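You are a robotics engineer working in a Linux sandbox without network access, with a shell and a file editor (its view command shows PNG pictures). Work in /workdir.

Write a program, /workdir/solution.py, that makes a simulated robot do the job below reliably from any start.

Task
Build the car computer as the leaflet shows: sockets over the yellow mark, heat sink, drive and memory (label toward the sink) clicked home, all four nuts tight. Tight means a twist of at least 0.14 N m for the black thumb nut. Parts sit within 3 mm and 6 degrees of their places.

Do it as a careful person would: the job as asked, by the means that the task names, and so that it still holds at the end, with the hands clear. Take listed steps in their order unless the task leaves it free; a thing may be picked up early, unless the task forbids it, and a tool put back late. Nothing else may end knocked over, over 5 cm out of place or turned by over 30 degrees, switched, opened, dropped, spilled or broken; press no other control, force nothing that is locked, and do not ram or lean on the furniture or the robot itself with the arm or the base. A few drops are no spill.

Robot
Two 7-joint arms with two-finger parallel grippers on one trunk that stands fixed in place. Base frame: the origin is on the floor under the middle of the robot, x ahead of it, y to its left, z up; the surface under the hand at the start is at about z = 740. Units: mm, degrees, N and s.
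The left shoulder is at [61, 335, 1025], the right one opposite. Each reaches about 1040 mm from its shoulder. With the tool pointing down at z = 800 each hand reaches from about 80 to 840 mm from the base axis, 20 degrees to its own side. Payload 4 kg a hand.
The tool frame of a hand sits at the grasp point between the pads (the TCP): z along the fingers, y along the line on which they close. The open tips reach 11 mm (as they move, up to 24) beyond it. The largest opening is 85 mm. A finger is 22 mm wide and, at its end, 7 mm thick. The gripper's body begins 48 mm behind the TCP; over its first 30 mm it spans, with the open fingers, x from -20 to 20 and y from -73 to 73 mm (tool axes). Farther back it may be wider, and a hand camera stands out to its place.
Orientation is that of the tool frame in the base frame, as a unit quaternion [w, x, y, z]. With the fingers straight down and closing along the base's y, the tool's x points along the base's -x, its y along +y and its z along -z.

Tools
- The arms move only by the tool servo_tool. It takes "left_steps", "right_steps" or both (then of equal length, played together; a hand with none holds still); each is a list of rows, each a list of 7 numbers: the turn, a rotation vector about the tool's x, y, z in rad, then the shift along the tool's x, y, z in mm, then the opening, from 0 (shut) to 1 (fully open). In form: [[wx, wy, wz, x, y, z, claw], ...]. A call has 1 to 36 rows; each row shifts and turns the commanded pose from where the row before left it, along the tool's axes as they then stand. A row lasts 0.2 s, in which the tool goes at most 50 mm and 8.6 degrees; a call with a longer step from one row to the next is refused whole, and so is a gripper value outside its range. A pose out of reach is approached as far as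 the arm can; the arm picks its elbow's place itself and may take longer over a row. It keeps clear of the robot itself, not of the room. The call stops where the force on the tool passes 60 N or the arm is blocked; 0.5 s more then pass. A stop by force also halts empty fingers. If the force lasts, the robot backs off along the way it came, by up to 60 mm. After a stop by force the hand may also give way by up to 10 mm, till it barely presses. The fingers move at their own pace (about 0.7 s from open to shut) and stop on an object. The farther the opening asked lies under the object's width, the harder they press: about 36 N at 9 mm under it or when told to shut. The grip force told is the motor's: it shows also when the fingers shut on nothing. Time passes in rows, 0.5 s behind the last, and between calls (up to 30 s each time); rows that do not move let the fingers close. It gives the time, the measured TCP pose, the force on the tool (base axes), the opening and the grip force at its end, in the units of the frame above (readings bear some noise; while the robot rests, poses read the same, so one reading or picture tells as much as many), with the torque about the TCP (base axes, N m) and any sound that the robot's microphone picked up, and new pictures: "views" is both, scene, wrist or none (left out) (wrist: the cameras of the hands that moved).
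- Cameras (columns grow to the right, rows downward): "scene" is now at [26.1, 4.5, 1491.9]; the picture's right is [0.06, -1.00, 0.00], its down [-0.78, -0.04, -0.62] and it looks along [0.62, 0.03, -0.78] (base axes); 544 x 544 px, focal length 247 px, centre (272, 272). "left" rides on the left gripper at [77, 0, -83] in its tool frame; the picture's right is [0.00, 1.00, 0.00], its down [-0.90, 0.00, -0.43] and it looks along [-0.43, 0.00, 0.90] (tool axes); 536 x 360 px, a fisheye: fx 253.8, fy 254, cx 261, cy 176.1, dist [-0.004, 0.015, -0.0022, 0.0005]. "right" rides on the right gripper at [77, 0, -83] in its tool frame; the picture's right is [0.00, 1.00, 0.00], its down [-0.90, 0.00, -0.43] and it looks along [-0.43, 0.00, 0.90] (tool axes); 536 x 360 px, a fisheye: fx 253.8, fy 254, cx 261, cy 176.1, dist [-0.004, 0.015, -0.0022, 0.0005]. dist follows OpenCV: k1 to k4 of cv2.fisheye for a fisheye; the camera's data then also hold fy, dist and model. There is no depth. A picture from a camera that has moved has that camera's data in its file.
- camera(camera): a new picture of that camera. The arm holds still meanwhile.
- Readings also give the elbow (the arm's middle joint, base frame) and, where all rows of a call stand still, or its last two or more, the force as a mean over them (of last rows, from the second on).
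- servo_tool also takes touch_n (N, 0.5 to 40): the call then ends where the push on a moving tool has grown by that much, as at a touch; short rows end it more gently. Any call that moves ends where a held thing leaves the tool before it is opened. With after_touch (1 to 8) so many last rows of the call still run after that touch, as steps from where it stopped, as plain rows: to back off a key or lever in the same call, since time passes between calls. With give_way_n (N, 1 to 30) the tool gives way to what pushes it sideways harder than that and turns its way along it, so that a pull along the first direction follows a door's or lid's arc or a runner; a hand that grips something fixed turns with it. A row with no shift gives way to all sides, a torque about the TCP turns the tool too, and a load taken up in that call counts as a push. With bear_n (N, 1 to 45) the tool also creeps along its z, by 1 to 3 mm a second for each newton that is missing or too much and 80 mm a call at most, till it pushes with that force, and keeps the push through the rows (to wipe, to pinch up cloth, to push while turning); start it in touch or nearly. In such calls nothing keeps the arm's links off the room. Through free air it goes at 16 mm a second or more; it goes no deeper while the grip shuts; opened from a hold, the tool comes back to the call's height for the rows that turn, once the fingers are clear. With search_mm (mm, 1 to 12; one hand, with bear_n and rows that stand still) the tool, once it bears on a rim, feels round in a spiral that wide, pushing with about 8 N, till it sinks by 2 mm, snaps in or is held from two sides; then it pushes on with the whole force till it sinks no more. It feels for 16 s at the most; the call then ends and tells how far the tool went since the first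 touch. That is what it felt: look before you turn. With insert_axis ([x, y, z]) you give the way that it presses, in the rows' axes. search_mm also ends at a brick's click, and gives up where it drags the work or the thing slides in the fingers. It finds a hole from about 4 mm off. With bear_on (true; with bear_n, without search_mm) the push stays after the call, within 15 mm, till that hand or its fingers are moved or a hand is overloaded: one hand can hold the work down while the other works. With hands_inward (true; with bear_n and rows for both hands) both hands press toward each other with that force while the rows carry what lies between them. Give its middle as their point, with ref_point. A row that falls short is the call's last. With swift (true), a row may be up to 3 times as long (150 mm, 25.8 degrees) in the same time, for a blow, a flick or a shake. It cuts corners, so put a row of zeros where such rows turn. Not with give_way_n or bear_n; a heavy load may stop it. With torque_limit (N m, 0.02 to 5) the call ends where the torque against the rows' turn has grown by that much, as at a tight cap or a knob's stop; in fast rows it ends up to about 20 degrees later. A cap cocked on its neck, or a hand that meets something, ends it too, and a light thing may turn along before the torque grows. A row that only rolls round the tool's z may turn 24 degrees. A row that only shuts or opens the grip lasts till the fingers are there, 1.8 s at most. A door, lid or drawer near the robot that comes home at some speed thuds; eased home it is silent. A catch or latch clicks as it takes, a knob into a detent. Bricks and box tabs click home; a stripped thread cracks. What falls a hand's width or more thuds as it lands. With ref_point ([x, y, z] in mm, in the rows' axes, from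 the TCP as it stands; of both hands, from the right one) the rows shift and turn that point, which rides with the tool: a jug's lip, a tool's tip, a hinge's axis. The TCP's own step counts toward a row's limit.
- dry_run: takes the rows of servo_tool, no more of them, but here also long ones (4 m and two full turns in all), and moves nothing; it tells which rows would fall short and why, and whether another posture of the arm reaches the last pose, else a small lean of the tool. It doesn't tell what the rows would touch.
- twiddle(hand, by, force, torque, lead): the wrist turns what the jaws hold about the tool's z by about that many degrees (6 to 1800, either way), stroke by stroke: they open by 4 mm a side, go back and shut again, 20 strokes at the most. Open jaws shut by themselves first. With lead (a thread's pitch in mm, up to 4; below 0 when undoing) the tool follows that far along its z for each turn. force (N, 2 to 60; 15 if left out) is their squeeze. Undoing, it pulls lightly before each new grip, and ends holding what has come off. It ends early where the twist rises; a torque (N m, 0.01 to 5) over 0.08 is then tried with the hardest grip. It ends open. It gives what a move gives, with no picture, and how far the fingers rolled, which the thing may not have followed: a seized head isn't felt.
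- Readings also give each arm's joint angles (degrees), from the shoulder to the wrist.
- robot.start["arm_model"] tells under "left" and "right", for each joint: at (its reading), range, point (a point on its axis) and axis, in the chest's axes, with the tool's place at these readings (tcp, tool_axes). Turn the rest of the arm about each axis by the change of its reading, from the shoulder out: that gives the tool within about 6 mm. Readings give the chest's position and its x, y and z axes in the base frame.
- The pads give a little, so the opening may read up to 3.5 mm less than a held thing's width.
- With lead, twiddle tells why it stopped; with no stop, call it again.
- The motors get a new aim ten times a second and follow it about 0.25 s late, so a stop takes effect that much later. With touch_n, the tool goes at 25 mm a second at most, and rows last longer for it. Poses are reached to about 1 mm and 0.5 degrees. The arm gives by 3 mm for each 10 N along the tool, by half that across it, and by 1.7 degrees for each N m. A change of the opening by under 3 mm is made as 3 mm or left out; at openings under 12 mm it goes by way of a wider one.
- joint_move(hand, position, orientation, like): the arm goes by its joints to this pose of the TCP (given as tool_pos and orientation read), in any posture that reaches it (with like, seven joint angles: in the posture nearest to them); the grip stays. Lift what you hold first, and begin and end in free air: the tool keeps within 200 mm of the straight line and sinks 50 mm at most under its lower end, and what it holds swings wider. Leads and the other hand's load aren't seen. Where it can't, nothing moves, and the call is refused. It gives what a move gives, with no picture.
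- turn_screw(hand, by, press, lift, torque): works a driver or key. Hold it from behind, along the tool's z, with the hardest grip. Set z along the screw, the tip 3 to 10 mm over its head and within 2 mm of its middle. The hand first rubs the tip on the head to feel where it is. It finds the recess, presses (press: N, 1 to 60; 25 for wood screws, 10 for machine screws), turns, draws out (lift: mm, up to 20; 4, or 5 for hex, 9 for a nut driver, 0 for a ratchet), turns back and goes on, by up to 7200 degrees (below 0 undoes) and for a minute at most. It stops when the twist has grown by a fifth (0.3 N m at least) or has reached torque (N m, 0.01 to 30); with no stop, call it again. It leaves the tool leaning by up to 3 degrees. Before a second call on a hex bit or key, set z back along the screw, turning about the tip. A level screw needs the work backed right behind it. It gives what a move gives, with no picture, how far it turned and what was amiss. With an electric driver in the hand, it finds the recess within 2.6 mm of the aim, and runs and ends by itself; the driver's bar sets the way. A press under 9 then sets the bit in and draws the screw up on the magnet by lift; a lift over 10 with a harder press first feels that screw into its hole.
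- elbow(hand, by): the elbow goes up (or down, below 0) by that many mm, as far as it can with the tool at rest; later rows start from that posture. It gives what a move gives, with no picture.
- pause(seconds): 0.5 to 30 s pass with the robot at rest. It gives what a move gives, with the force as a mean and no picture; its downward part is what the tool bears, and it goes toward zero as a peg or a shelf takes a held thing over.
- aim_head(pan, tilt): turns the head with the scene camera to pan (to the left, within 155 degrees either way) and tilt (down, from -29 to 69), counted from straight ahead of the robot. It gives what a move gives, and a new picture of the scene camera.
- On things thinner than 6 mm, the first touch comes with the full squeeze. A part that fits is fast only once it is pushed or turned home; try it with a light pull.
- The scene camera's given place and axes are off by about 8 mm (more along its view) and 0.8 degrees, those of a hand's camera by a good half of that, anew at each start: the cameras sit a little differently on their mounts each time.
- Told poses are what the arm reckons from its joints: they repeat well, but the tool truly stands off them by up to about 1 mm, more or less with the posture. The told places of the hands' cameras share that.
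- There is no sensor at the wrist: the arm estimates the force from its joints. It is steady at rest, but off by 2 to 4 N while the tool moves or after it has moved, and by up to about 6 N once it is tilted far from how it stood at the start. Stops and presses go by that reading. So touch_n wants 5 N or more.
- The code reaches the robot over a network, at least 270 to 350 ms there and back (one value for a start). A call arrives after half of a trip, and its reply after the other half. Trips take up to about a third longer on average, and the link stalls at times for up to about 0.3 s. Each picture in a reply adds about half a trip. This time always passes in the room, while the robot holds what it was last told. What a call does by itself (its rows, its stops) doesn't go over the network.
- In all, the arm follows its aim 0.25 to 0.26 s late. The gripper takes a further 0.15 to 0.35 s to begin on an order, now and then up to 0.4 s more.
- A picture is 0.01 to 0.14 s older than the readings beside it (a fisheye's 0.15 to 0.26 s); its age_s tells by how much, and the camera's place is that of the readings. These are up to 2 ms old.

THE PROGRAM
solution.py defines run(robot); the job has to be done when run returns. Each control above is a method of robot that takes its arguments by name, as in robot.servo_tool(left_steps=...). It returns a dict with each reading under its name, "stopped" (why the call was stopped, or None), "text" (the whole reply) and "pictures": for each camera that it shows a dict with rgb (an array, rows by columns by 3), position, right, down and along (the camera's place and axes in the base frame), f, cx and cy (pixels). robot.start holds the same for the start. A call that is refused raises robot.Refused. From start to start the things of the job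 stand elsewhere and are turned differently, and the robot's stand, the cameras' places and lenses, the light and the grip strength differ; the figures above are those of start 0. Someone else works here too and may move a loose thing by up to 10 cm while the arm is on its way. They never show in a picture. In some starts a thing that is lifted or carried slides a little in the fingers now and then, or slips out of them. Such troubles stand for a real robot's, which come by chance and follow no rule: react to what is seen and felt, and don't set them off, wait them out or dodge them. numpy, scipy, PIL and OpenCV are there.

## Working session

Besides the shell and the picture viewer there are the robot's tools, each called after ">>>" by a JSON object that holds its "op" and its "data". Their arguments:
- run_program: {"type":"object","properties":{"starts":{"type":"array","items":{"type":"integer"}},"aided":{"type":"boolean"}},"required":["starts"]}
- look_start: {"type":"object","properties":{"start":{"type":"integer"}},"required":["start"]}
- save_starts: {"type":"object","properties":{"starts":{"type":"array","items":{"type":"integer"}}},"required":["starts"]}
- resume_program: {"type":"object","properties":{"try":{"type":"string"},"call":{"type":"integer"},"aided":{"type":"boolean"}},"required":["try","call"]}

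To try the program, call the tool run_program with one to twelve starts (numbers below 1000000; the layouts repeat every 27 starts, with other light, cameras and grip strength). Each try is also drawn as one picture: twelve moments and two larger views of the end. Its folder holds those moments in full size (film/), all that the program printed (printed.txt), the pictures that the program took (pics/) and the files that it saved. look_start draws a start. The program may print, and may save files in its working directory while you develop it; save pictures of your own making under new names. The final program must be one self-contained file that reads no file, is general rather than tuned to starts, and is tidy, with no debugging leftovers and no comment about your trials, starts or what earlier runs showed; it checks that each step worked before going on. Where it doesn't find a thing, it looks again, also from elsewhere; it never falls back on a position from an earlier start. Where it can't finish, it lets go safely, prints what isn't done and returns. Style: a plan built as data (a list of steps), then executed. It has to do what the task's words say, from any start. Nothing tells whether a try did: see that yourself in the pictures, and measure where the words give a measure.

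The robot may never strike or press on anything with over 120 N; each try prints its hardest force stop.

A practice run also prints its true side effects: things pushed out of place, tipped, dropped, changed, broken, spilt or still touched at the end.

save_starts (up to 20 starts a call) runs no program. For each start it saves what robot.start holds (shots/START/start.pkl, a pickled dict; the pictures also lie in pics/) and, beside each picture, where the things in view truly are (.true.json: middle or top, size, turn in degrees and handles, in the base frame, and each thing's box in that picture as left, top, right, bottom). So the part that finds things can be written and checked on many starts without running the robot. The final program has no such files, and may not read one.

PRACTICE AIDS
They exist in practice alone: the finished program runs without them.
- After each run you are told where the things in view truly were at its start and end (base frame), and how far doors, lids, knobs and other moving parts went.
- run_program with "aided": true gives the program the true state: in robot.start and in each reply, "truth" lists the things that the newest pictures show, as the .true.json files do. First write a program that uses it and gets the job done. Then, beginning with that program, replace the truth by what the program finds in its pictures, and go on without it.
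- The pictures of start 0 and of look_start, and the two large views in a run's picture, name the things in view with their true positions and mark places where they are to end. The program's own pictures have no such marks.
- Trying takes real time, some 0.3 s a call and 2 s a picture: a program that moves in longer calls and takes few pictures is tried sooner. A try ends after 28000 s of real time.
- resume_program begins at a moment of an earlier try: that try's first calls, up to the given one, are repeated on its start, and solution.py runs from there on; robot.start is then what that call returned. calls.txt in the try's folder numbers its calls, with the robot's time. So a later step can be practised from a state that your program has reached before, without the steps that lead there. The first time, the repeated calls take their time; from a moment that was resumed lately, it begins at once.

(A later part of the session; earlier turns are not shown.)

View /workdir/v/a.png

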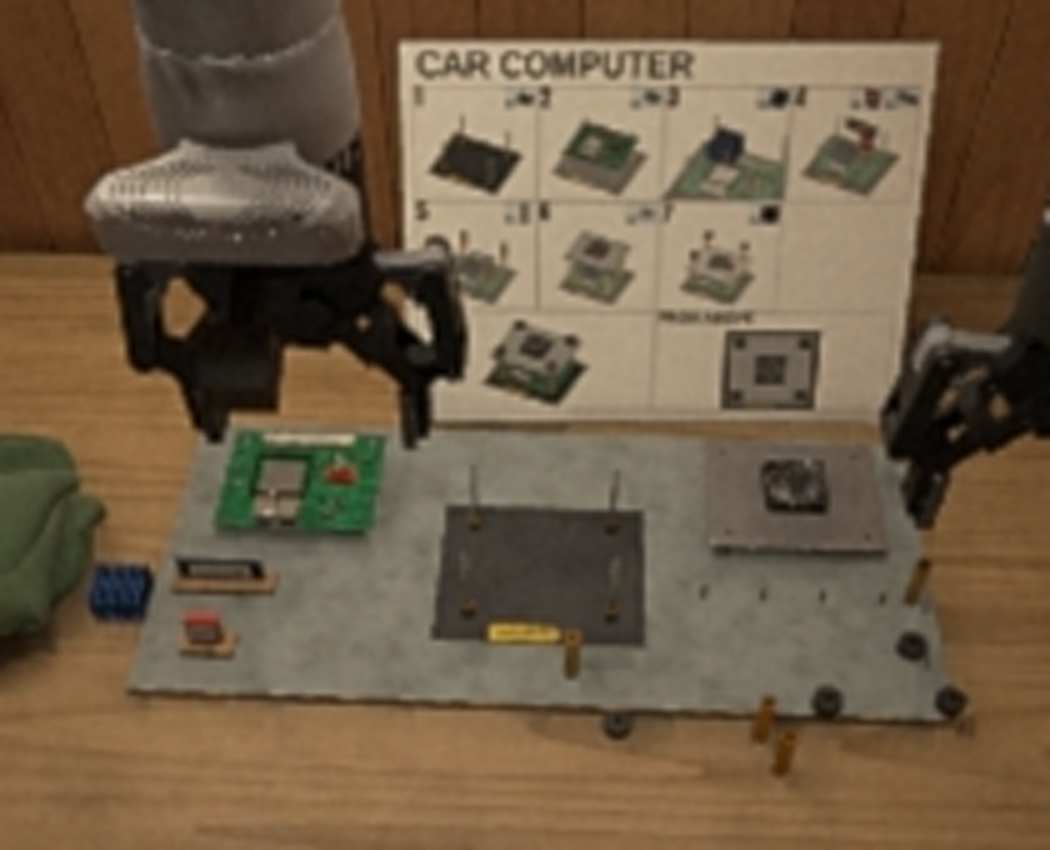

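View /workdir/v/b.png

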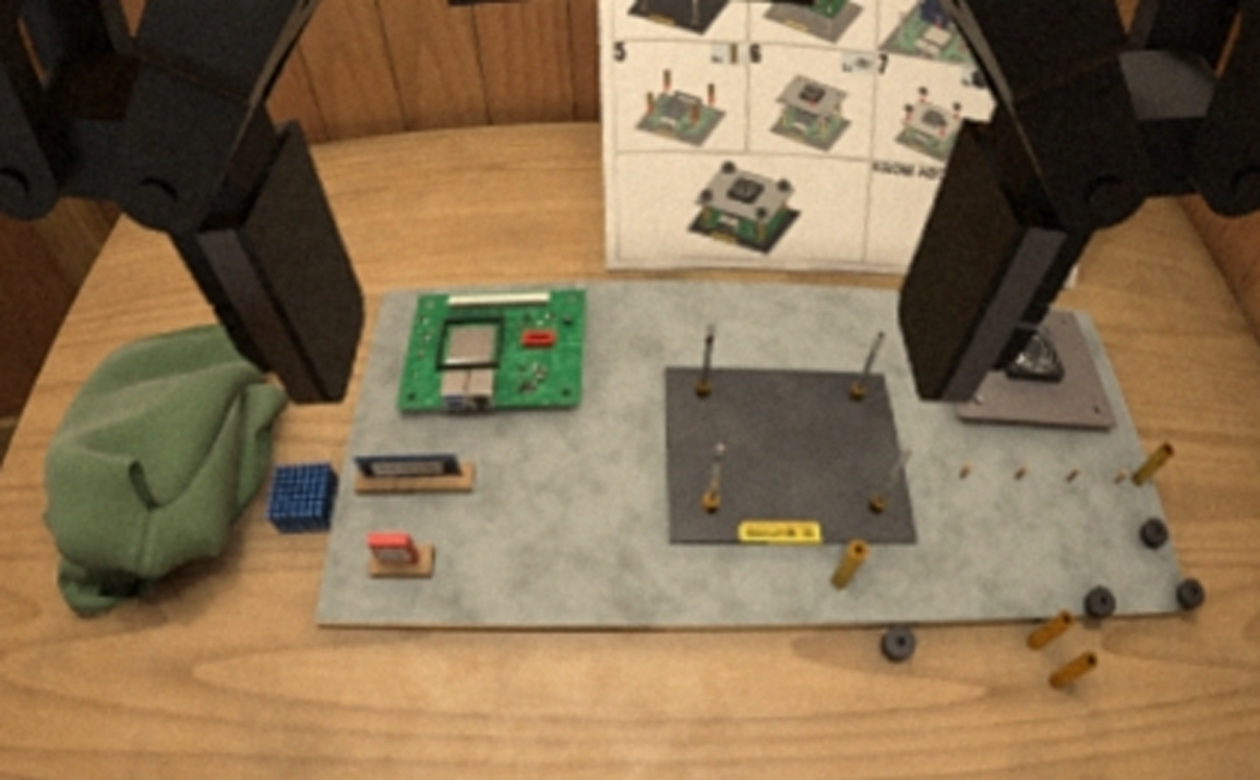

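```bash
cd /workdir; mkdir -p dev; cat > dev/lib0.py <<'E'
import math, pickle
import numpy as np, cv2
from scipy.spatial.transform import Rotation as Rot

def quat_R(q): return Rot.from_quat([q[1],q[2],q[3],q[0]]).as_matrix()
def R_quat(R):
    x,y,z,w=Rot.from_matrix(R).as_quat(); return [w,x,y,z]
def rz(a): return Rot.from_euler('z',a,degrees=True).as_matrix()
def rx(a): return Rot.from_euler('x',a,degrees=True).as_matrix()
def ry(a): return Rot.from_euler('y',a,degrees=True).as_matrix()
DOWN=np.diag([-1.,1,-1])
def down(yaw=0): return rz(yaw)@DOWN
class Bot:
    def __init__(s,robot):
        s.r=robot; s.last=dict(robot.start); s.claw={h:min(1,robot.start[h+'_grip_width']/85) for h in('left','right')}; s.n=0
    def pose(s,h): return np.array(s.last[h+'_tool_pos'],float),quat_R(s.last[h+'_orientation'])
    def take(s,r):
        s.last.update(r); return r
    def rows(s,h,targets,step=40,turn=8):
        p,R=s.pose(h); rows=[]
        for (p1,R1) in targets:
            p1=np.array(p1,float)
            rv=Rot.from_matrix(R.T@R1).as_rotvec()
            n=max(1,int(math.ceil(max(np.linalg.norm(p1-p)/step,np.degrees(np.linalg.norm(rv))/turn))))
            dp=(p1-p)/n; dR=Rot.from_rotvec(rv/n).as_matrix()
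            for i in range(n):
                rows.append(list(map(float,rv/n))+list(map(float,R.T@dp))+[s.claw[h]])
                R=R@dR
            p=p1
        return rows
    def move(s,h,p,R=None,step=40,views='none',**kw):
        if R is None: R=s.pose(h)[1]
        rows=s.rows(h,[(p,R)],step)
        for i in range(0,len(rows),36):
            r=s.take(s.r.servo_tool(**{h+'_steps':rows[i:i+36]},views=views if i+36>=len(rows) else 'none',**kw))
            if r['stopped']: print('stopped',r['stopped']); break
        return r
    def grip(s,h,w):
        s.claw[h]=w/85
        return s.take(s.r.servo_tool(**{h+'_steps':[[0,0,0,0,0,0,s.claw[h]]]},views='none'))
    def shot(s,h,name):
        r=s.r.camera(camera=h); s.take(r)
        pickle.dump(r,open(name+'.pkl','wb')); return r
    def cam_to(s,h,campos,R):
        return s.move(h,np.array(campos,float)-R@np.array([77.,0,-83]),R)
E
cat dev/lib0.py - > solution.py <<'E'
def run(robot):
    b=Bot(robot)
    print(robot.start.get('truth'))
    # leaflet views (start 3)
    r=b.move('right',[430,-330,1050],down(0)); print(r['text'])
    for i,(c,pitch) in enumerate([((640,28,1020),-35),((760,130,1010),-30),((760,28,1010),-30),((760,-70,1010),-30),((730,130,930),-30),((730,28,930),-30),((730,-70,930),-30)]):
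        R=ry(pitch)@down(0)
        r=b.cam_to('left',c,R); print(r['left_tool_pos'],c)
        b.shot('left',f'leaf{i}')
    b.move('left',[600,100,1000],down(0))
    for i,(c,yaw,pitch) in enumerate([((600,222,930),0,0),((672,222,950),0,25),((500,267,900),0,0),((540,22,950),0,0),((588,22,970),0,25),((600,-178,930),0,0)]):
        R=rz(yaw)@ry(pitch)@down(0)
        if i==5: b.move('left',[500,300,1050],down(0))
        h='left' if i<5 else 'right'
        r=b.cam_to(h,c,R); print(r[h+'_tool_pos'],c)
        b.shot(h,f'part{i}')
E
```

```text
(no output)
```

>>> {"op": "run_program", "data": {"starts": [3], "aided": true}}

```text
start 3: the program ran to its end; ended at 44 s after 29 calls; force stops 0; side effects: none; picture: runs/004_start3/film.png
truly, at the start (base frame, mm): computer base plate middle [588.0, 22.0, 789.0], turned -90.0 degrees; main board middle [672.0, 222.0, 771.0], turned -90.0 degrees; top plate with fan middle [673.0, -178.0, 771.0], turned -90.0 degrees; brass spacer middle [510.0, -130.0, 774.0], turned 116.0 degrees; brass spacer middle [431.0, -29.0, 762.0], turned -175.0 degrees; brass spacer middle [440.0, 32.0, 746.0], turned -88.0 degrees; brass spacer middle [435.0, -87.0, 762.0], turned -145.0 degrees; blue heat sink middle [502.0, 334.0, 761.0], turned -135.0 degrees; blue memory card middle [568.0, 267.0, 768.0], turned -90.0 degrees; red flash drive middle [508.0, 267.0, 771.0], turned -90.0 degrees; black thumb nut middle [570.0, -296.0, 747.0], turned -33.0 degrees; black thumb nut middle [433.0, -191.0, 747.0], turned 140.0 degrees; black thumb nut middle [501.0, -298.0, 747.0], turned -121.0 degrees; black thumb nut middle [450.0, -322.0, 747.0], turned -29.0 degrees; grey work board middle [608.0, 22.0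, 753.0], turned -90.0 degrees; computer leaflet middle [874.0, 28.0, 873.0], turned -92.0 degrees
truly, at the end (base frame, mm): computer base plate middle [588.0, 22.0, 789.0], turned -90.0 degrees; main board middle [672.0, 222.0, 771.0], turned -90.0 degrees; top plate with fan middle [673.0, -178.0, 771.0], turned -90.0 degrees; brass spacer middle [510.0, -130.0, 774.0], turned 116.0 degrees; brass spacer middle [431.0, -29.0, 762.0], turned -175.0 degrees; brass spacer middle [440.0, 32.0, 746.0], turned -88.0 degrees; brass spacer middle [435.0, -87.0, 762.0], turned -145.0 degrees; blue heat sink middle [502.0, 334.0, 761.0], turned -135.0 degrees; blue memory card middle [568.0, 267.0, 768.0], turned -90.0 degrees; red flash drive middle [508.0, 267.0, 771.0], turned -90.0 degrees; black thumb nut middle [570.0, -296.0, 747.0], turned -33.0 degrees; black thumb nut middle [433.0, -191.0, 747.0], turned 140.0 degrees; black thumb nut middle [501.0, -298.0, 747.0], turned -121.0 degrees; black thumb nut middle [450.0, -322.0, 747.0], turned -29.0 degrees; grey work board middle [608.0, 22.0, 753.0], turned -90.0 degrees; computer leaflet middle [874.0, 28.0, 873.0], turned -92.0 degrees
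5.0, 'tilt': 20, 'foot_top_z': [740.0, 783.0]}, {'name': 'blue memory card', 'centre': [568.0, 267.0, 768.0], 'size': [68.0, 3.0, 30.0], 'yaw': -90.0, 'tilt': 0, 'foot_top_z': [753.0, 783.0]}, {'name': 'red flash drive', 'centre': [508.0, 267.0, 771.0], 'size': [25.0, 8.0, 36.0], 'yaw': -90.0, 'tilt': 0, 'foot_top_z': [753.0, 788.0]}, {'name': 'black thumb nut', 'centre': [570.0, -296.0, 747.0], 'size': [22.0, 22.0, 15.0], 'yaw': -33.0, 'tilt': 0, 'foot_top_z': [740.0, 755.0]}, {'name': 'black thumb nut', 'centre': [433.0, -191.0, 747.0], 'size': [22.0, 22.0, 15.0], 'yaw': 140.0, 'tilt': 0, 'foot_top_z': [740.0, 755.0]}, {'name': 'black thumb nut', 'centre': [501.0, -298.0, 747.0], 'size': [22.0, 22.0, 15.0], 'yaw': -121.0, 'tilt': 0, 'foot_top_z': [740.0, 755.0]}, {'name': 'black thumb nut', 'centre': [450.0, -322.0, 747.0], 'size': [22.0, 22.0, 15.0], 'yaw': -29.0, 'tilt': 0, 'foot_top_z': [740.0, 755.0]}, {'name': 'grey work board', 'centre': [608.0, 22.0, 753.0], 'size': [600.0, 280.0, 26.0], 'yaw': -90.0, 'tilt': 0, 'foot_top_z': [740.0, 766.0]}, {'name': 'computer leaflet', 'centre': [874.0, 28.0, 873.0], 'size': [420.0, 193.0, 265.0], 'yaw': -92.0, 'tilt': 0, 'foot_top_z': [740.0, 1005.0]}]
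t: 1.6
left_tool_pos: [523.9, 146.1, 1025.2]
left_orientation: [0.0, 0.0, 1.0, 0.0]
left_ft_force: [1.0, 0.8, -0.8]
left_wrist_torque: [-0.15, 0.17, 0.03]
left_grip_width: 85.0
left_finger_force: 0.1
left_joint angles: [-2.0, 32.9, -42.0, 73.8, 21.6, 81.2, 141.4]
left_elbow: [283.9, 345.0, 1379.9]
right_tool_pos: [429.7, -329.9, 1049.6]
right_orientation: [0.0, 0.0, 1.0, 0.0]
right_ft_force: [1.1, 0.7, -0.6]
right_wrist_torque: [-0.12, 0.19, 0.13]
right_grip_width: 85.0
right_finger_force: 0.0
right_joint angles: [-47.9, 18.5, -63.4, 94.6, 16.9, 77.4, 162.0]
right_elbow: [139.1, -431.1, 1426.0]
right joints allow a turn about the tool's z of: [350.0, -60.0]
chest position: [0.0, -0.1, 1024.7]
chest axes: [[1.0, 0.0, 0.0], [0.0, 1.0, 0.0], [0.0, 0.0, 1.0]]
head pan, tilt: [5.6, 43.3]
[750.9, 27.6, 995.7] (640, 28, 1020)
[867.7, 129.7, 976.5] (760, 130, 1010)
[866.1, 63.0, 976.8] (760, 28, 1010)
[865.1, 53.1, 975.8] (760, -70, 1010)
[837.2, 129.7, 897.6] (730, 130, 930)
[838.6, 28.8, 895.6] (730, 28, 930)
[837.3, -37.2, 895.5] (730, -70, 930)
[677.5, 221.7, 848.0] (600, 222, 930)
[695.3, 223.2, 844.6] (672, 222, 950)
[576.2, 267.2, 816.9] (500, 267, 900)
[617.0, 21.9, 865.9] (540, 22, 950)
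[620.7, 21.6, 864.3] (588, 22, 970)
[677.7, -177.0, 847.1] (600, -178, 930)
```

```bash
cd /workdir; ls runs/004_start3 runs/004_start3/pics; cat runs/004_start3/calls.txt | head -10; python3 - <<'E'
import pickle,cv2,numpy as np
d='runs/004_start3/'
ims=[pickle.load(open(d+f'leaf{i}.pkl','rb'))['pictures']['left']['rgb'][::-1,::-1,::-1] for i in range(7)]
cv2.imwrite('v/a.png',cv2.resize(ims[0],None,fx=2.5,fy=2.5,interpolation=cv2.INTER_CUBIC))
cv2.imwrite('v/b.png',cv2.resize(np.vstack([np.hstack(ims[1:3]),np.hstack(ims[4:6])]),None,fx=1.5,fy=1.5,interpolation=cv2.INTER_CUBIC))
E
```

```text
runs/004_start3:
calls.txt
film
film.png
leaf0.pkl
leaf1.pkl
leaf2.pkl
leaf3.pkl
leaf4.pkl
leaf5.pkl
leaf6.pkl
part0.pkl
part1.pkl
part2.pkl
part3.pkl
part4.pkl
part5.pkl
pics
printed.txt
solution.py

runs/004_start3/pics:
000_left.json
000_left.png
000_right.json
000_right.png
000_scene.json
000_scene.png
003_left.json
003_left.png
006_left.json
006_left.png
008_left.json
008_left.png
010_left.json
010_left.png
013_left.json
013_left.png
015_left.json
015_left.png
017_left.json
017_left.png
021_left.json
021_left.png
024_left.json
024_left.png
026_left.json
026_left.png
029_left.json
029_left.png
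031_left.json
031_left.png
035_right.json
035_right.png
1 1.6 s servo_tool
2 4.0 s servo_tool
3 4.4 s camera
4 6.4 s servo_tool
5 6.8 s camera
6 8.6 s servo_tool
7 9.0 s camera
8 10.5 s servo_tool
9 10.9 s camera
10 13.2 s servo_tool
```

View /workdir/v/a.png

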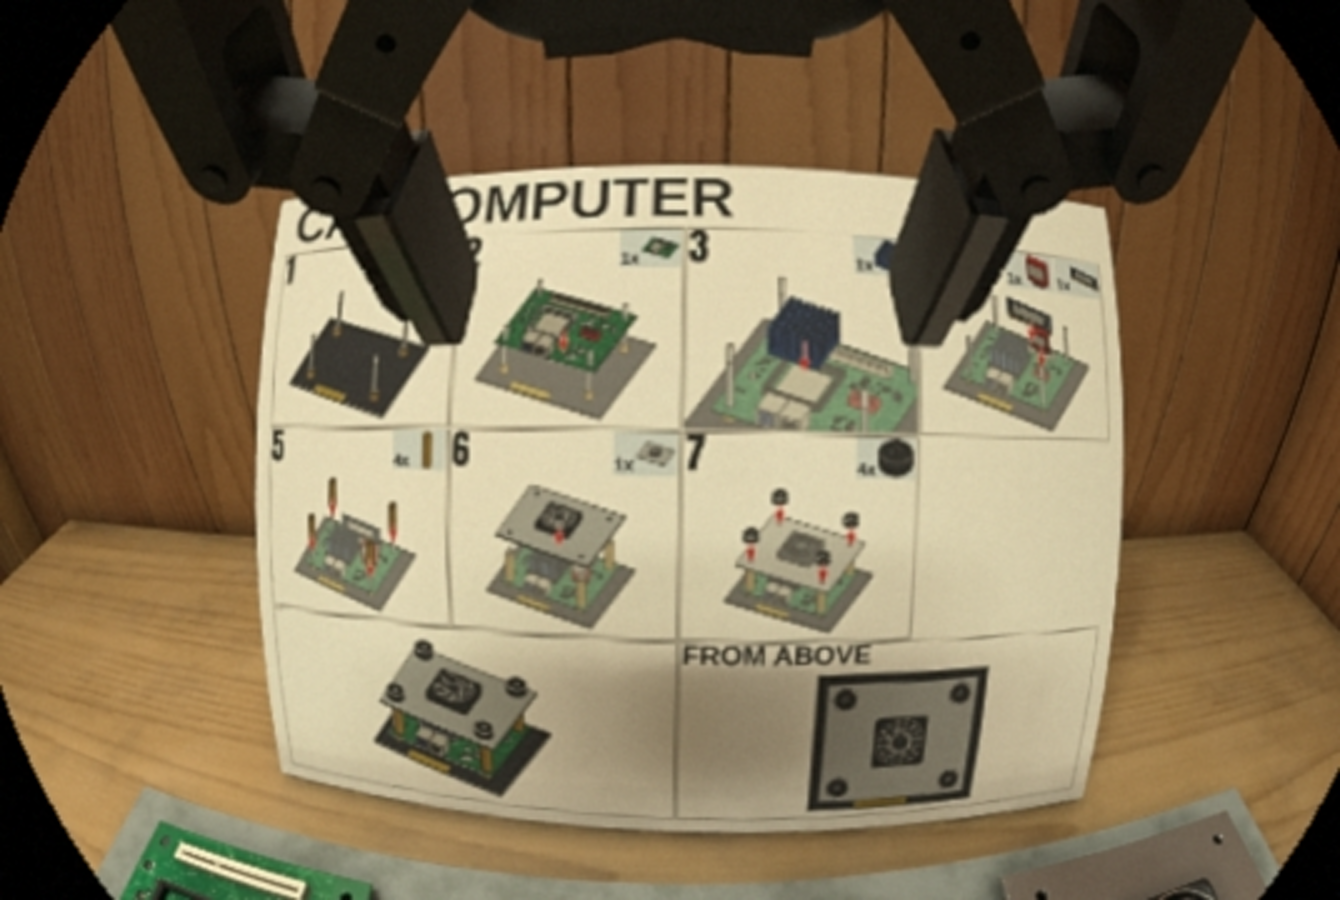

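View /workdir/v/b.png

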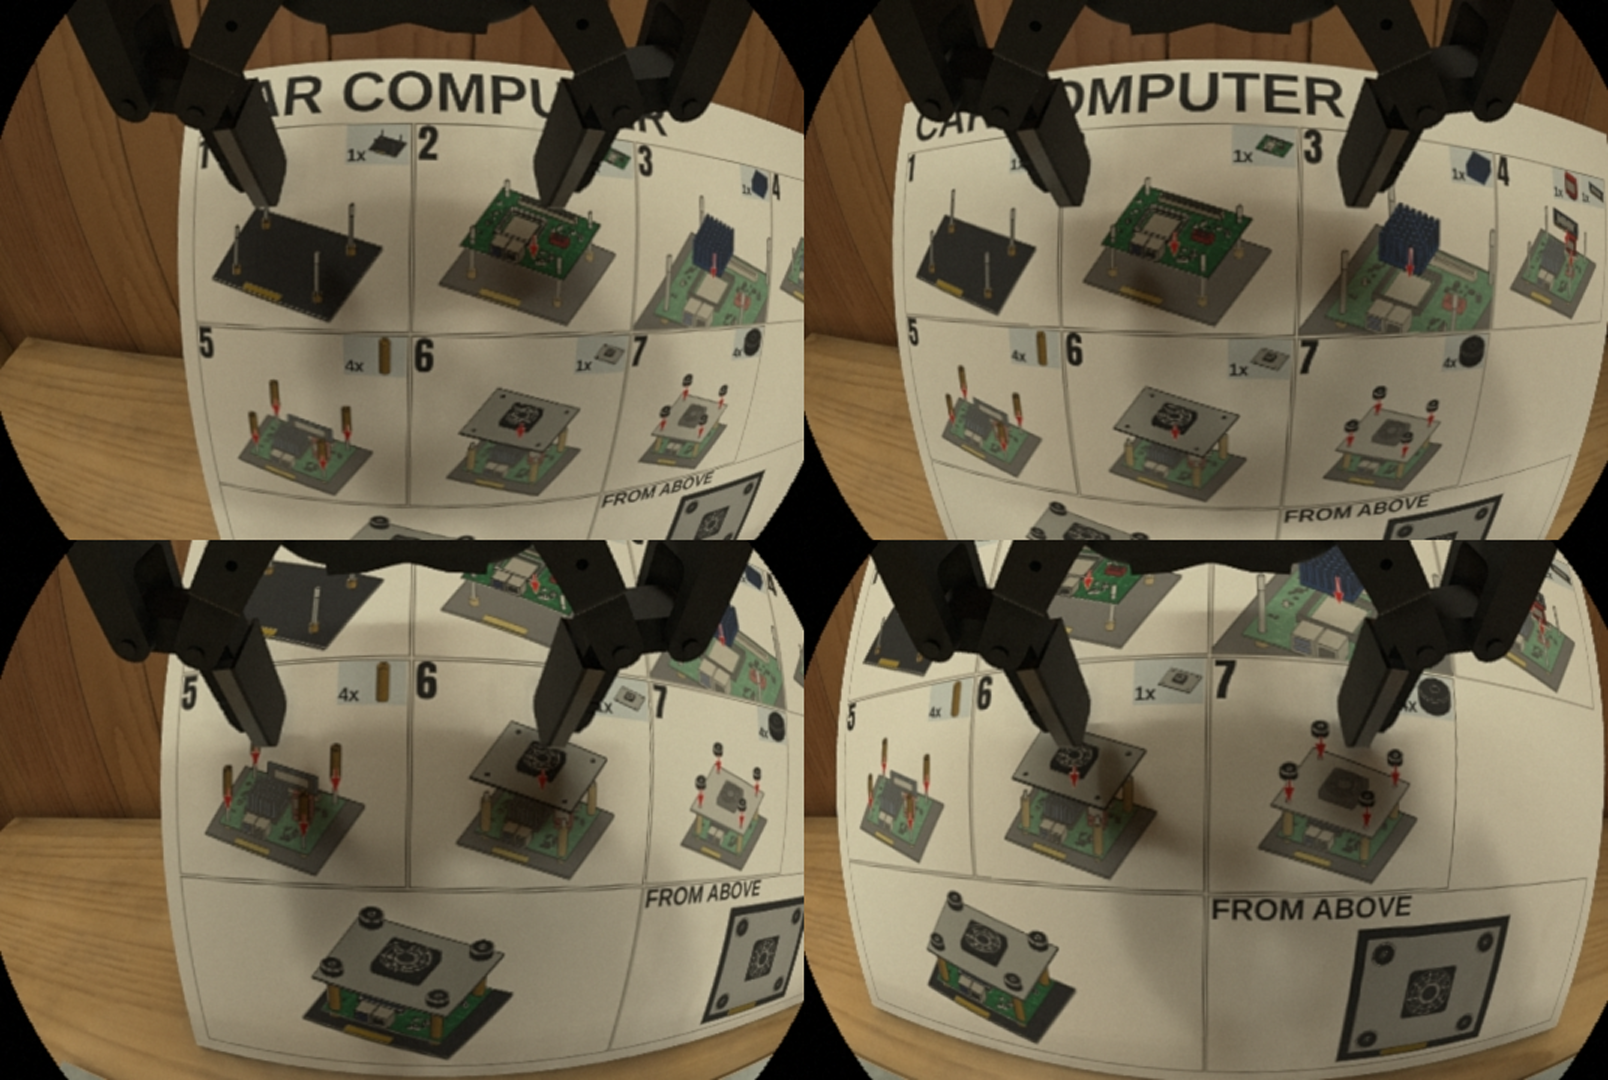

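```bash
cd /workdir; python3 - <<'E'
import pickle,cv2,numpy as np
d='runs/004_start3/'
ims=[list(pickle.load(open(d+f'part{i}.pkl','rb'))['pictures'].values())[0]['rgb'][::-1,::-1,::-1] for i in range(6)]
cv2.imwrite('v/a.png',cv2.resize(np.vstack([np.hstack([ims[0][:,80:456],ims[1][:,80:456]]),np.hstack([ims[2][:,80:456],ims[5][:,80:456]])]),None,fx=2,fy=2,interpolation=cv2.INTER_CUBIC))
cv2.imwrite('v/b.png',cv2.resize(np.hstack([ims[3][:,80:456],ims[4][:,80:456]]),None,fx=2,fy=2,interpolation=cv2.INTER_CUBIC))
r=pickle.load(open(d+f'part0.pkl','rb'))
print(r.keys()); print(r['truth'])
E
```

```text
dict_keys(['stopped', 'text', 'taken', 'truth', 'pictures'])
[{'name': 'computer base plate', 'centre': [588.0, 22.0, 789.0], 'size': [160.0, 136.0, 74.0], 'yaw': -90.0, 'tilt': 0, 'foot_top_z': [752.0, 826.0]}, {'name': 'main board', 'centre': [672.0, 222.0, 771.0], 'size': [128.0, 109.0, 18.0], 'yaw': -90.0, 'tilt': 0, 'foot_top_z': [762.0, 780.0]}, {'name': 'top plate with fan', 'centre': [673.0, -178.0, 771.0], 'size': [140.0, 116.0, 18.0], 'yaw': -90.0, 'tilt': 0, 'foot_top_z': [762.0, 780.0], 'handles': [[673.0, -178.0, 773.0]]}, {'name': 'brass spacer', 'centre': [510.0, -130.0, 774.0], 'size': [12.0, 12.0, 45.0], 'yaw': 116.0, 'tilt': 0, 'foot_top_z': [752.0, 797.0]}, {'name': 'brass spacer', 'centre': [431.0, -29.0, 762.0], 'size': [12.0, 12.0, 45.0], 'yaw': -175.0, 'tilt': 0, 'foot_top_z': [740.0, 785.0]}, {'name': 'brass spacer', 'centre': [440.0, 32.0, 746.0], 'size': [12.0, 12.0, 45.0], 'yaw': -88.0, 'tilt': 90, 'foot_top_z': [738.0, 753.0]}, {'name': 'brass spacer', 'centre': [435.0, -87.0, 762.0], 'size': [12.0, 12.0, 45.0], 'yaw': -145.0, 'tilt': 0, 'foot_top_z': [740.0, 785.0]}, {'name': 'blue heat sink', 'centre': [502.0, 334.0, 761.0], 'size': [40.0, 40.0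, 26.0], 'yaw': -135.0, 'tilt': 20, 'foot_top_z': [740.0, 783.0]}, {'name': 'blue memory card', 'centre': [568.0, 267.0, 768.0], 'size': [68.0, 3.0, 30.0], 'yaw': -90.0, 'tilt': 0, 'foot_top_z': [753.0, 783.0]}, {'name': 'red flash drive', 'centre': [508.0, 267.0, 771.0], 'size': [25.0, 8.0, 36.0], 'yaw': -90.0, 'tilt': 0, 'foot_top_z': [753.0, 788.0]}, {'name': 'black thumb nut', 'centre': [570.0, -296.0, 747.0], 'size': [22.0, 22.0, 15.0], 'yaw': -33.0, 'tilt': 0, 'foot_top_z': [740.0, 755.0]}, {'name': 'black thumb nut', 'centre': [433.0, -191.0, 747.0], 'size': [22.0, 22.0, 15.0], 'yaw': 140.0, 'tilt': 0, 'foot_top_z': [740.0, 755.0]}, {'name': 'black thumb nut', 'centre': [501.0, -298.0, 747.0], 'size': [22.0, 22.0, 15.0], 'yaw': -121.0, 'tilt': 0, 'foot_top_z': [740.0, 755.0]}, {'name': 'black thumb nut', 'centre': [450.0, -322.0, 747.0], 'size': [22.0, 22.0, 15.0], 'yaw': -29.0, 'tilt': 0, 'foot_top_z': [740.0, 755.0]}, {'name': 'grey work board', 'centre': [608.0, 22.0, 753.0], 'size': [600.0, 280.0, 26.0], 'yaw': -90.0, 'tilt': 0, 'foot_top_z': [740.0, 766.0]}, {'name': 'computer leaflet', 'centre': [874.0, 28.0, 873.0], 'size': [420.0, 193.0, 265.0], 'yaw': -92.0, 'tilt': 0, 'foot_top_z': [740.0, 1005.0]}]
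```

View /workdir/v/a.png

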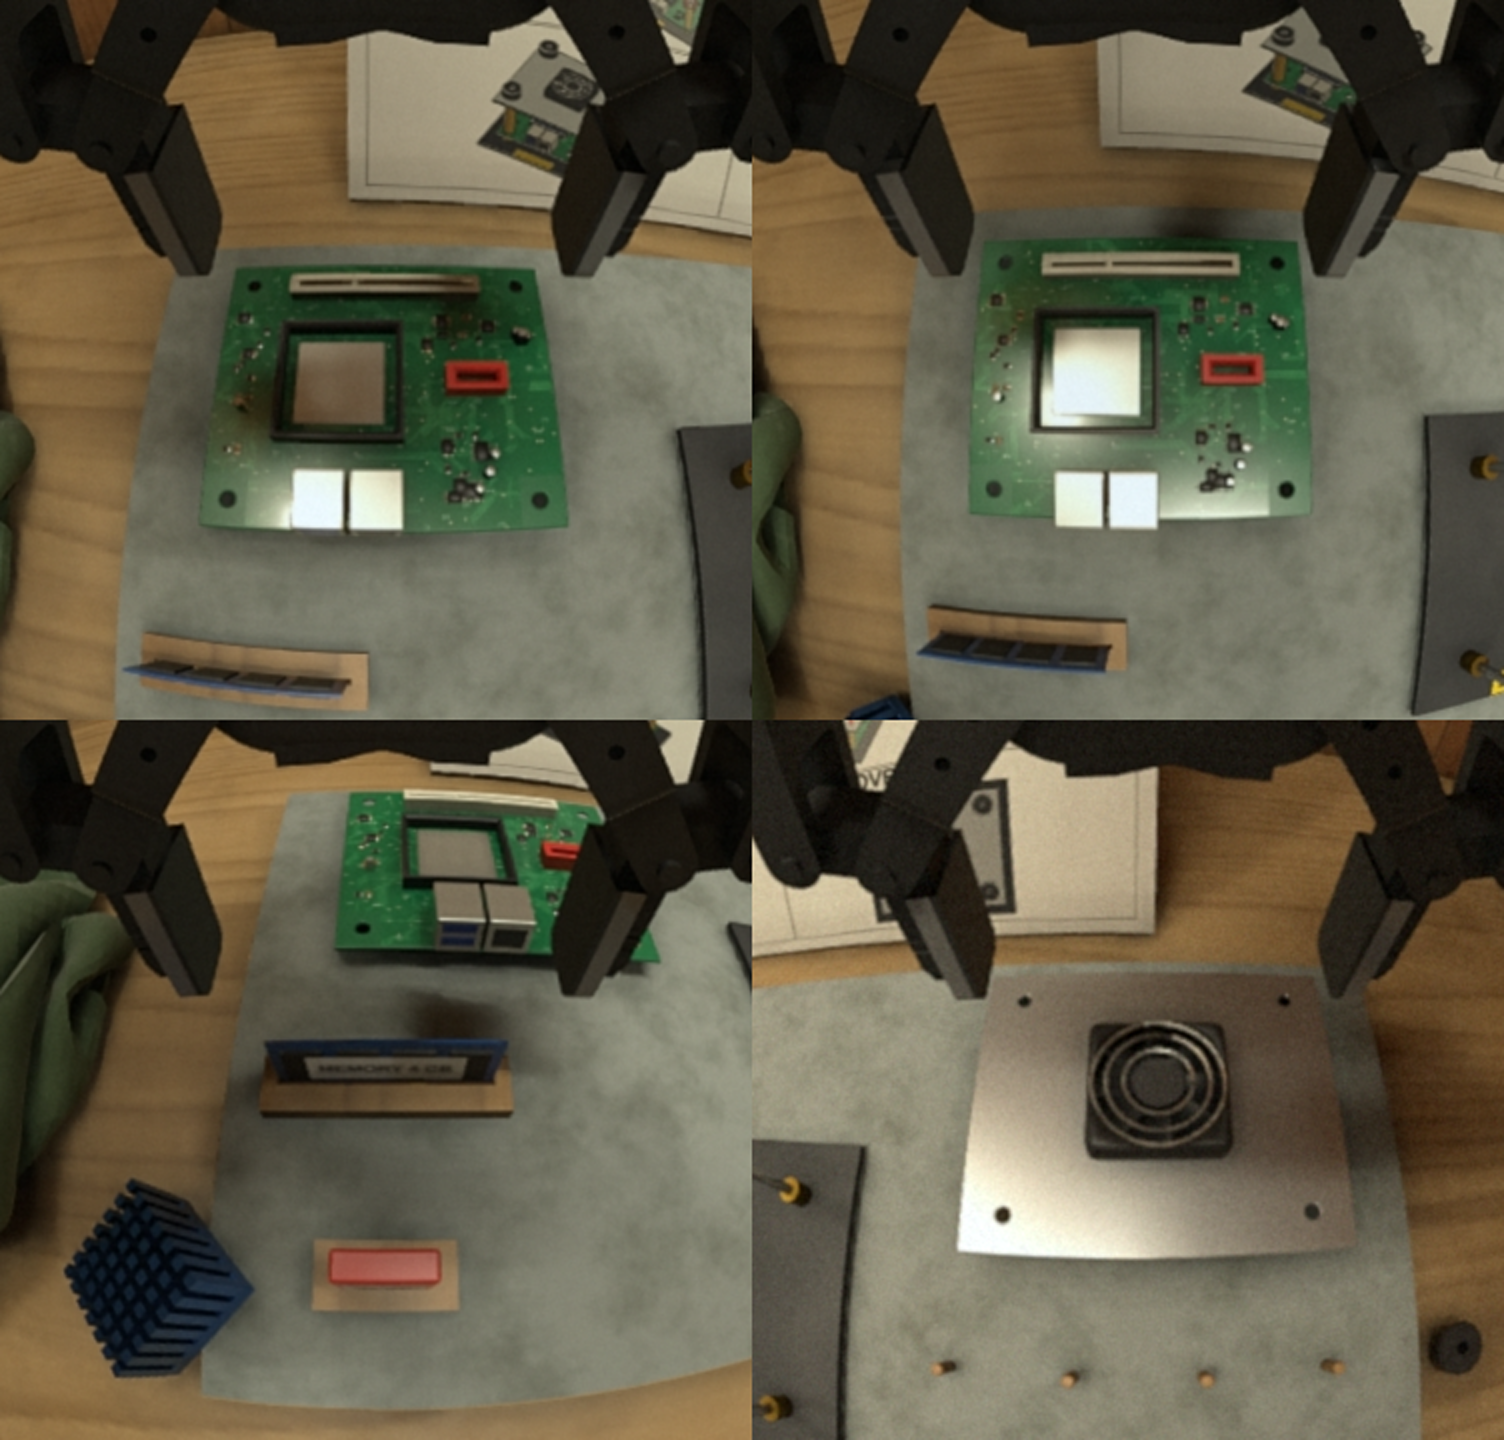

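View /workdir/v/b.png

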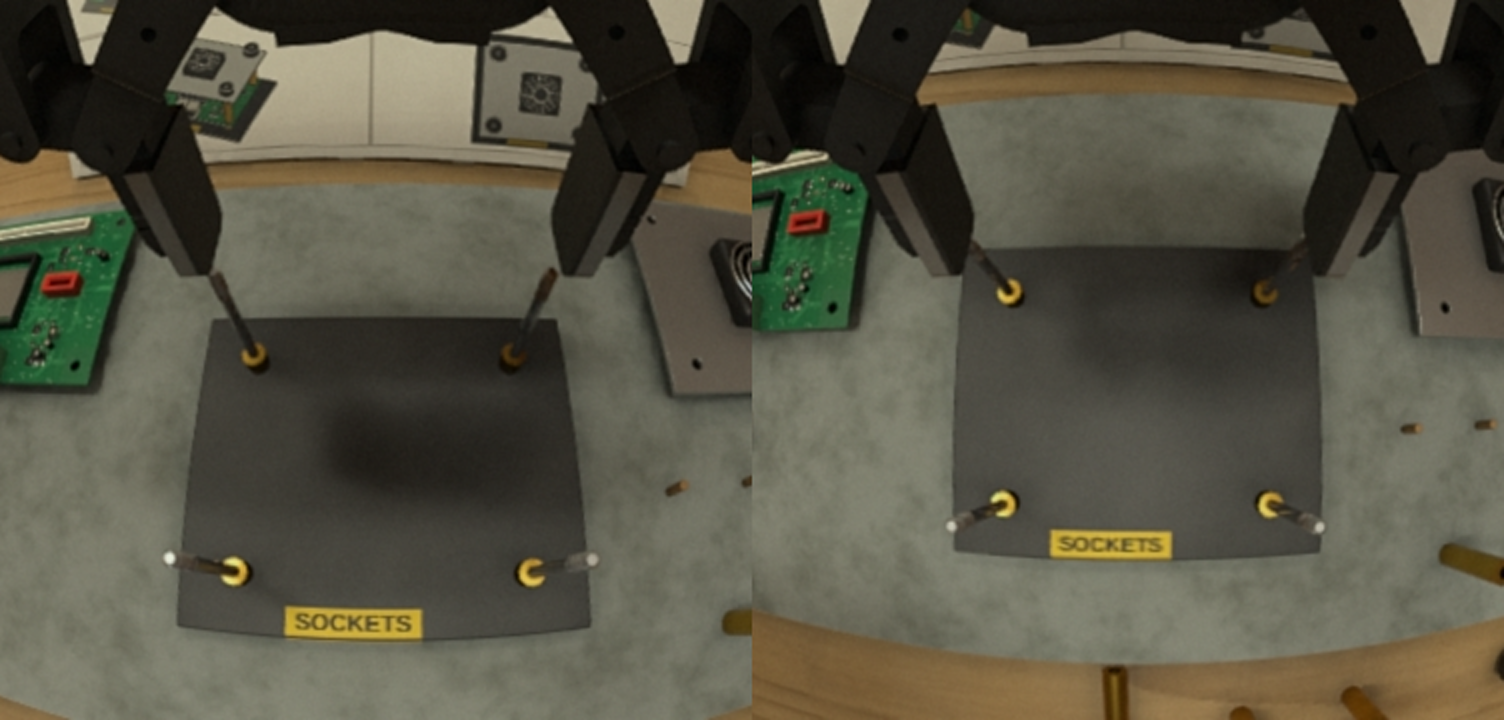

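```bash
cd /workdir; cat dev/lib0.py - > solution.py <<'E'
def run(robot):
    b=Bot(robot)
    V=[]
    def view(h,tgt,dist,yaw,pitch,tag,roll=0):
        R=rz(yaw)@rx(roll)@ry(pitch)@down(0)
        along=R@np.array([-.43,0,.903])
        c=np.array(tgt,float)-dist*along
        return viewc(h,c,R,tag)
    def viewc(h,c,R,tag):
        b.cam_to(h,c,R)
        r=b.take(robot.pause(seconds=0.5))
        p=robot.camera(camera=h)
        V.append(dict(hand=h,tag=tag,pos=r[h+'_tool_pos'],q=r[h+'_orientation'],j=r[h+'_joint angles'],pic=p['pictures'][h]))
        print(tag,np.round(c),np.round(p['pictures'][h]['position']),r[h+'_joint angles'],[l for l in r['text'].split('\n') if 'allow' in l])
    b.move('right',[430,-400,1050],down(0))
    M=(791,138,764)
    for yaw in (0,45,90,135,180,225,270):
        view('left',M,170,yaw,10,'main')
    for yaw in (200,130,60,0):
        view('left',M,230,yaw,-5,'main')
    view('left',M,135,0,20,'main')
    view('left',(791,158,764),125,0,0,'main')
    view('left',(770,138,764),135,0,-30,'main')
    b.move('left',[640,160,950],down(0))
    view('left',(686,183,765),135,0,-30,'card')
    view('left',(686,183,765),150,0,0,'card')
    view('left',(686,183,765),150,90,0,'card')
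    view('left',(686,183,765),150,170,0,'card')
    view('left',(640,160,765),150,90,0,'sink')
    view('left',(627,150,765),140,0,15,'sink')
    b.move('left',[560,150,950],down(0))
    viewc('left',(545,160,800),ry(-62)@down(0),'side')
    viewc('left',(545,220,800),ry(-62)@down(0),'side')
    b.move('left',[560,150,950],down(0))
    B=(678,-69,775)
    for yaw in (0,60,120):
        view('left',B,200,yaw,10,'base')
    b.move('left',[500,350,1050],down(0))
    for yaw in (0,-60,-120,-180):
        view('right',B,200,yaw,10,'base')
    b.move('right',[678,-69,950],down(-90))
    view('right',B,170,0,15,'base')
    b.move('right',[560,-69,950],down(0))
    viewc('right',(540,-69,850),ry(-62)@down(0),'baseside')
    viewc('right',(560,-30,845),ry(-62)@down(0),'baseside')
    b.move('right',[560,-238,950],down(0))
    viewc('right',(475,-232,790),ry(-62)@down(0),'nutside')
    viewc('right',(480,-190,790),ry(-62)@down(0),'nutside')
    b.move('right',[560,-238,950],down(0))
    view('right',(535,-245,760),140,0,20,'nut')
    view('right',(535,-245,760),140,-90,10,'nut')
    view('right',(530,-161,785),120,-30,25,'spacer')
    b.move('right',[700,-238,950],down(0))
    T=(790,-262,764)
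    for yaw in (0,-60,-120,-180):
        view('right',T,170,yaw,10,'top')
    b.move('right',[760,-262,950],down(-90))
    view('right',T,140,0,-30,'top')
    pickle.dump(V,open('views.pkl','wb'))
E
```

```text
(no output)
```

>>> {"op": "run_program", "data": {"starts": [1]}}

```text
start 1: the program ran to its end; ended at 199 s after 137 calls; force stops 0; side effects: none; picture: runs/005_start1/film.png
truly, at the start (base frame, mm): computer base plate middle [678.0, -69.0, 789.0], turned 28.0 degrees; main board middle [791.0, 138.0, 771.0], turned -90.0 degrees; top plate with fan middle [790.0, -262.0, 771.0], turned -90.0 degrees; brass spacer middle [530.0, -161.0, 762.0], turned -26.0 degrees; brass spacer middle [660.0, -394.0, 762.0], turned -157.0 degrees; brass spacer middle [517.0, -268.0, 762.0], turned 159.0 degrees; brass spacer middle [700.0, -392.0, 762.0], turned 10.0 degrees; blue heat sink middle [627.0, 126.0, 765.0], turned 154.0 degrees; blue memory card middle [686.0, 183.0, 768.0], turned -90.0 degrees; red flash drive middle [626.0, 183.0, 771.0], turned -90.0 degrees; black thumb nut middle [544.0, -261.0, 747.0], turned -89.0 degrees; black thumb nut middle [544.0, -216.0, 747.0], turned 103.0 degrees; black thumb nut middle [617.0, -430.0, 747.0], turned -104.0 degrees; black thumb nut middle [586.0, -352.0, 759.0], turned 138.0 degrees
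truly, at the end (base frame, mm): computer base plate middle [678.0, -69.0, 789.0], turned 28.0 degrees; main board middle [791.0, 138.0, 771.0], turned -90.0 degrees; top plate with fan middle [790.0, -262.0, 771.0], turned -90.0 degrees; brass spacer middle [530.0, -161.0, 762.0], turned -26.0 degrees; brass spacer middle [660.0, -394.0, 762.0], turned -157.0 degrees; brass spacer middle [517.0, -268.0, 762.0], turned 159.0 degrees; brass spacer middle [700.0, -392.0, 762.0], turned 10.0 degrees; blue heat sink middle [627.0, 126.0, 765.0], turned 154.0 degrees; blue memory card middle [686.0, 183.0, 768.0], turned -90.0 degrees; red flash drive middle [626.0, 183.0, 771.0], turned -90.0 degrees; black thumb nut middle [544.0, -261.0, 747.0], turned -89.0 degrees; black thumb nut middle [544.0, -216.0, 747.0], turned 103.0 degrees; black thumb nut middle [617.0, -430.0, 747.0], turned -104.0 degrees; black thumb nut middle [586.0, -352.0, 759.0], turned 138.0 degrees; grey work board middle [726.0, -62.0, 753.0], turned -90.0 degrees; computer leaflet middle [982.0, -104.0, 873.0], turned -90.0 degrees
, 44.8, 6.7, 97.0, 21.8, 11.0, 141.1] []
card [622. 183. 900.] [621. 182. 900.] [8.7, 60.1, -11.5, 51.1, 10.8, 69.7, 161.8] []
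card [686. 118. 900.] [685. 118. 900.] [14.9, 57.0, 7.2, 57.0, -6.8, 66.5, 81.9] []
card [750. 172. 900.] [749. 170. 900.] [24.1, 56.8, 25.3, 60.7, -22.6, 66.7, 9.8] []
sink [640.  96. 900.] [640.  95. 900.] [18.1, 51.6, 6.6, 68.9, -6.4, 59.8, 78.9] []
sink [602. 150. 903.] [601. 149. 902.] [11.2, 70.0, -15.4, 34.0, 10.0, 91.4, 160.7] []
side [545 160 800] [544. 159. 799.] [68.3, 71.3, 61.3, 123.6, 7.2, -42.8, 111.0] []
side [545 220 800] [544. 219. 800.] [60.0, 71.5, 62.0, 128.2, 11.5, -54.7, 112.2] []
base [625. -69. 968.] [584. -10. 985.] [27.8, 75.7, -28.6, 2.3, 24.5, 108.3, 149.9] []
base [ 651. -115.  968.] [585. -19. 983.] [28.0, 76.2, -28.6, 1.5, 24.2, 108.1, 145.2] []
base [ 705. -115.  968.] [ 704. -116.  967.] [25.5, 63.0, -17.8, 36.3, 11.3, 73.2, 25.1] []
base [625. -69. 968.] [ 587. -115.  989.] [37.4, 75.3, 96.7, 40.3, -84.6, 113.9, -175.4] []
base [651. -23. 968.] [ 586. -114.  989.] [37.7, 75.3, 96.7, 40.8, -84.5, 113.8, -175.2] []
base [705. -23. 968.] [ 586. -114.  989.] [37.7, 75.3, 96.7, 40.8, -84.5, 113.8, -175.2] []
base [731. -69. 968.] [ 585. -112.  989.] [38.0, 75.3, 96.6, 41.3, -84.3, 113.7, -175.5] []
base [647. -69. 942.] [ 584. -111.  988.] [38.2, 76.3, 99.4, 41.7, -86.9, 114.8, -175.3] []
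baseside [540 -69 850] [541. -69. 849.] [84.9, 98.8, 101.5, 115.6, -126.9, 51.1, -142.2] []
baseside [560 -30 845] [560. -30. 844.] [85.1, 98.5, 100.6, 108.0, -122.3, 45.6, -149.9] []
nutside [ 475 -232  790] [ 476. -231.  789.] [72.8, 103.0, 87.7, 140.4, -157.6, 74.2, -109.6] []
nutside [ 480 -190  790] [ 481. -192.  789.] [79.6, 101.8, 87.2, 136.8, -155.2, 64.8, -112.9] []
nut [ 522. -245.  899.] [ 522. -245.  899.] [36.2, 76.1, 78.3, 67.2, -62.9, 102.7, -150.6] []
nut [ 535. -208.  895.] [ 516. -220.  898.] [37.3, 87.4, 101.6, 81.8, -85.7, 117.4, -175.2] []
spacer [ 529. -161.  905.] [ 516. -206.  900.] [37.8, 86.8, 100.0, 79.6, -85.8, 118.0, -175.1] []
top [ 745. -262.  928.] [ 665. -247.  994.] [16.9, 73.6, 91.6, 20.7, -85.3, 109.1, -175.3] []
top [ 767. -223.  928.] [ 665. -248.  993.] [17.2, 73.7, 91.5, 21.9, -85.3, 108.9, -175.3] []
top [ 813. -223.  928.] [ 664. -247.  992.] [17.7, 73.7, 91.6, 23.2, -85.0, 108.8, -175.4] []
top [ 835. -262.  928.] [ 663. -246.  991.] [18.5, 73.7, 91.7, 25.1, -84.7, 108.3, -175.1] []
top [ 675. -262.  843.] [ 675. -262.  842.] [40.9, 85.2, 94.8, 80.1, -105.8, 72.6, -138.5] []
```

```bash
cd /workdir; head -18 runs/005_start1/printed.txt | cut -c1-150; python3 - <<'E'
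import pickle,cv2,numpy as np
V=pickle.load(open('runs/005_start1/views.pkl','rb'))
print([(i,v['tag']) for i,v in enumerate(V)])
def g(t): return [v['pic']['rgb'][::-1,::-1,::-1] for v in V if v['tag']==t]
ims=g('side')+g('baseside')+g('nutside')
cv2.imwrite('v/a.png',cv2.resize(np.vstack([np.hstack(ims[i:i+2]) for i in (0,2,4)]),None,fx=1.4,fy=1.4,interpolation=cv2.INTER_CUBIC))
E
```

```text
main [746. 138. 928.] [638. 131. 994.] [15.6, 73.9, -16.6, 4.1, 13.9, 108.6, 162.8] []
main [759. 106. 928.] [640. 130. 992.] [15.6, 75.0, -16.5, 2.1, 13.8, 109.4, 161.8] []
main [791.  93. 928.] [650. 121. 983.] [14.8, 75.9, -7.4, 1.1, 3.6, 108.6, 151.6] []
main [823. 106. 928.] [822. 105. 927.] [12.2, 66.9, 1.7, 32.6, -7.3, 72.5, 35.1] []
main [836. 138. 928.] [836. 137. 927.] [19.5, 64.9, 12.8, 37.4, -9.9, 68.6, -12.1] []
main [823. 170. 928.] [822. 170. 927.] [21.2, 76.2, 22.0, 11.5, -12.7, 88.5, -61.7] []
main [791. 183. 928.] [815. 175. 928.] [20.2, 79.9, 26.6, 2.1, -16.7, 94.4, -70.6] []
main [901. 178. 962.] [818. 177. 928.] [19.8, 79.6, 27.8, 2.5, -18.8, 94.3, -68.7] []
main [866.  49. 962.] [826. 170. 932.] [20.2, 78.2, 30.2, 5.3, -21.6, 92.8, -60.0] []
main [733.  37. 962.] [830.  70. 946.] [19.1, 77.6, 43.4, 1.7, -38.2, 96.5, 17.8] []
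main [674. 138. 962.] [674. 136. 961.] [21.3, 66.5, 29.1, 25.1, -25.7, 86.4, 170.2] []
main [778. 138. 898.] [683. 137. 954.] [16.0, 76.2, 29.2, 2.3, -28.3, 99.6, 165.0] []
main [737. 158. 877.] [686. 140. 945.] [15.6, 77.0, 29.1, 1.9, -28.3, 99.0, 165.2] []
main [659. 138. 841.] [659. 138. 840.] [29.0, 54.8, 19.7, 75.3, -14.6, 23.7, 170.7] []
card [575. 183. 842.] [573. 182. 841.] [21.5, 44.8, 6.7, 97.0, 21.8, 11.0, 141.1] []
card [622. 183. 900.] [621. 182. 900.] [8.7, 60.1, -11.5, 51.1, 10.8, 69.7, 161.8] []
card [686. 118. 900.] [685. 118. 900.] [14.9, 57.0, 7.2, 57.0, -6.8, 66.5, 81.9] []
card [750. 172. 900.] [749. 170. 900.] [24.1, 56.8, 25.3, 60.7, -22.6, 66.7, 9.8] []
[(0, 'main'), (1, 'main'), (2, 'main'), (3, 'main'), (4, 'main'), (5, 'main'), (6, 'main'), (7, 'main'), (8, 'main'), (9, 'main'), (10, 'main'), (11, 'main'), (12, 'main'), (13, 'main'), (14, 'card'), (15, 'card'), (16, 'card'), (17, 'card'), (18, 'sink'), (19, 'sink'), (20, 'side'), (21, 'side'), (22, 'base'), (23, 'base'), (24, 'base'), (25, 'base'), (26, 'base'), (27, 'base'), (28, 'base'), (29, 'base'), (30, 'baseside'), (31, 'baseside'), (32, 'nutside'), (33, 'nutside'), (34, 'nut'), (35, 'nut'), (36, 'spacer'), (37, 'top'), (38, 'top'), (39, 'top'), (40, 'top'), (41, 'top')]
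```

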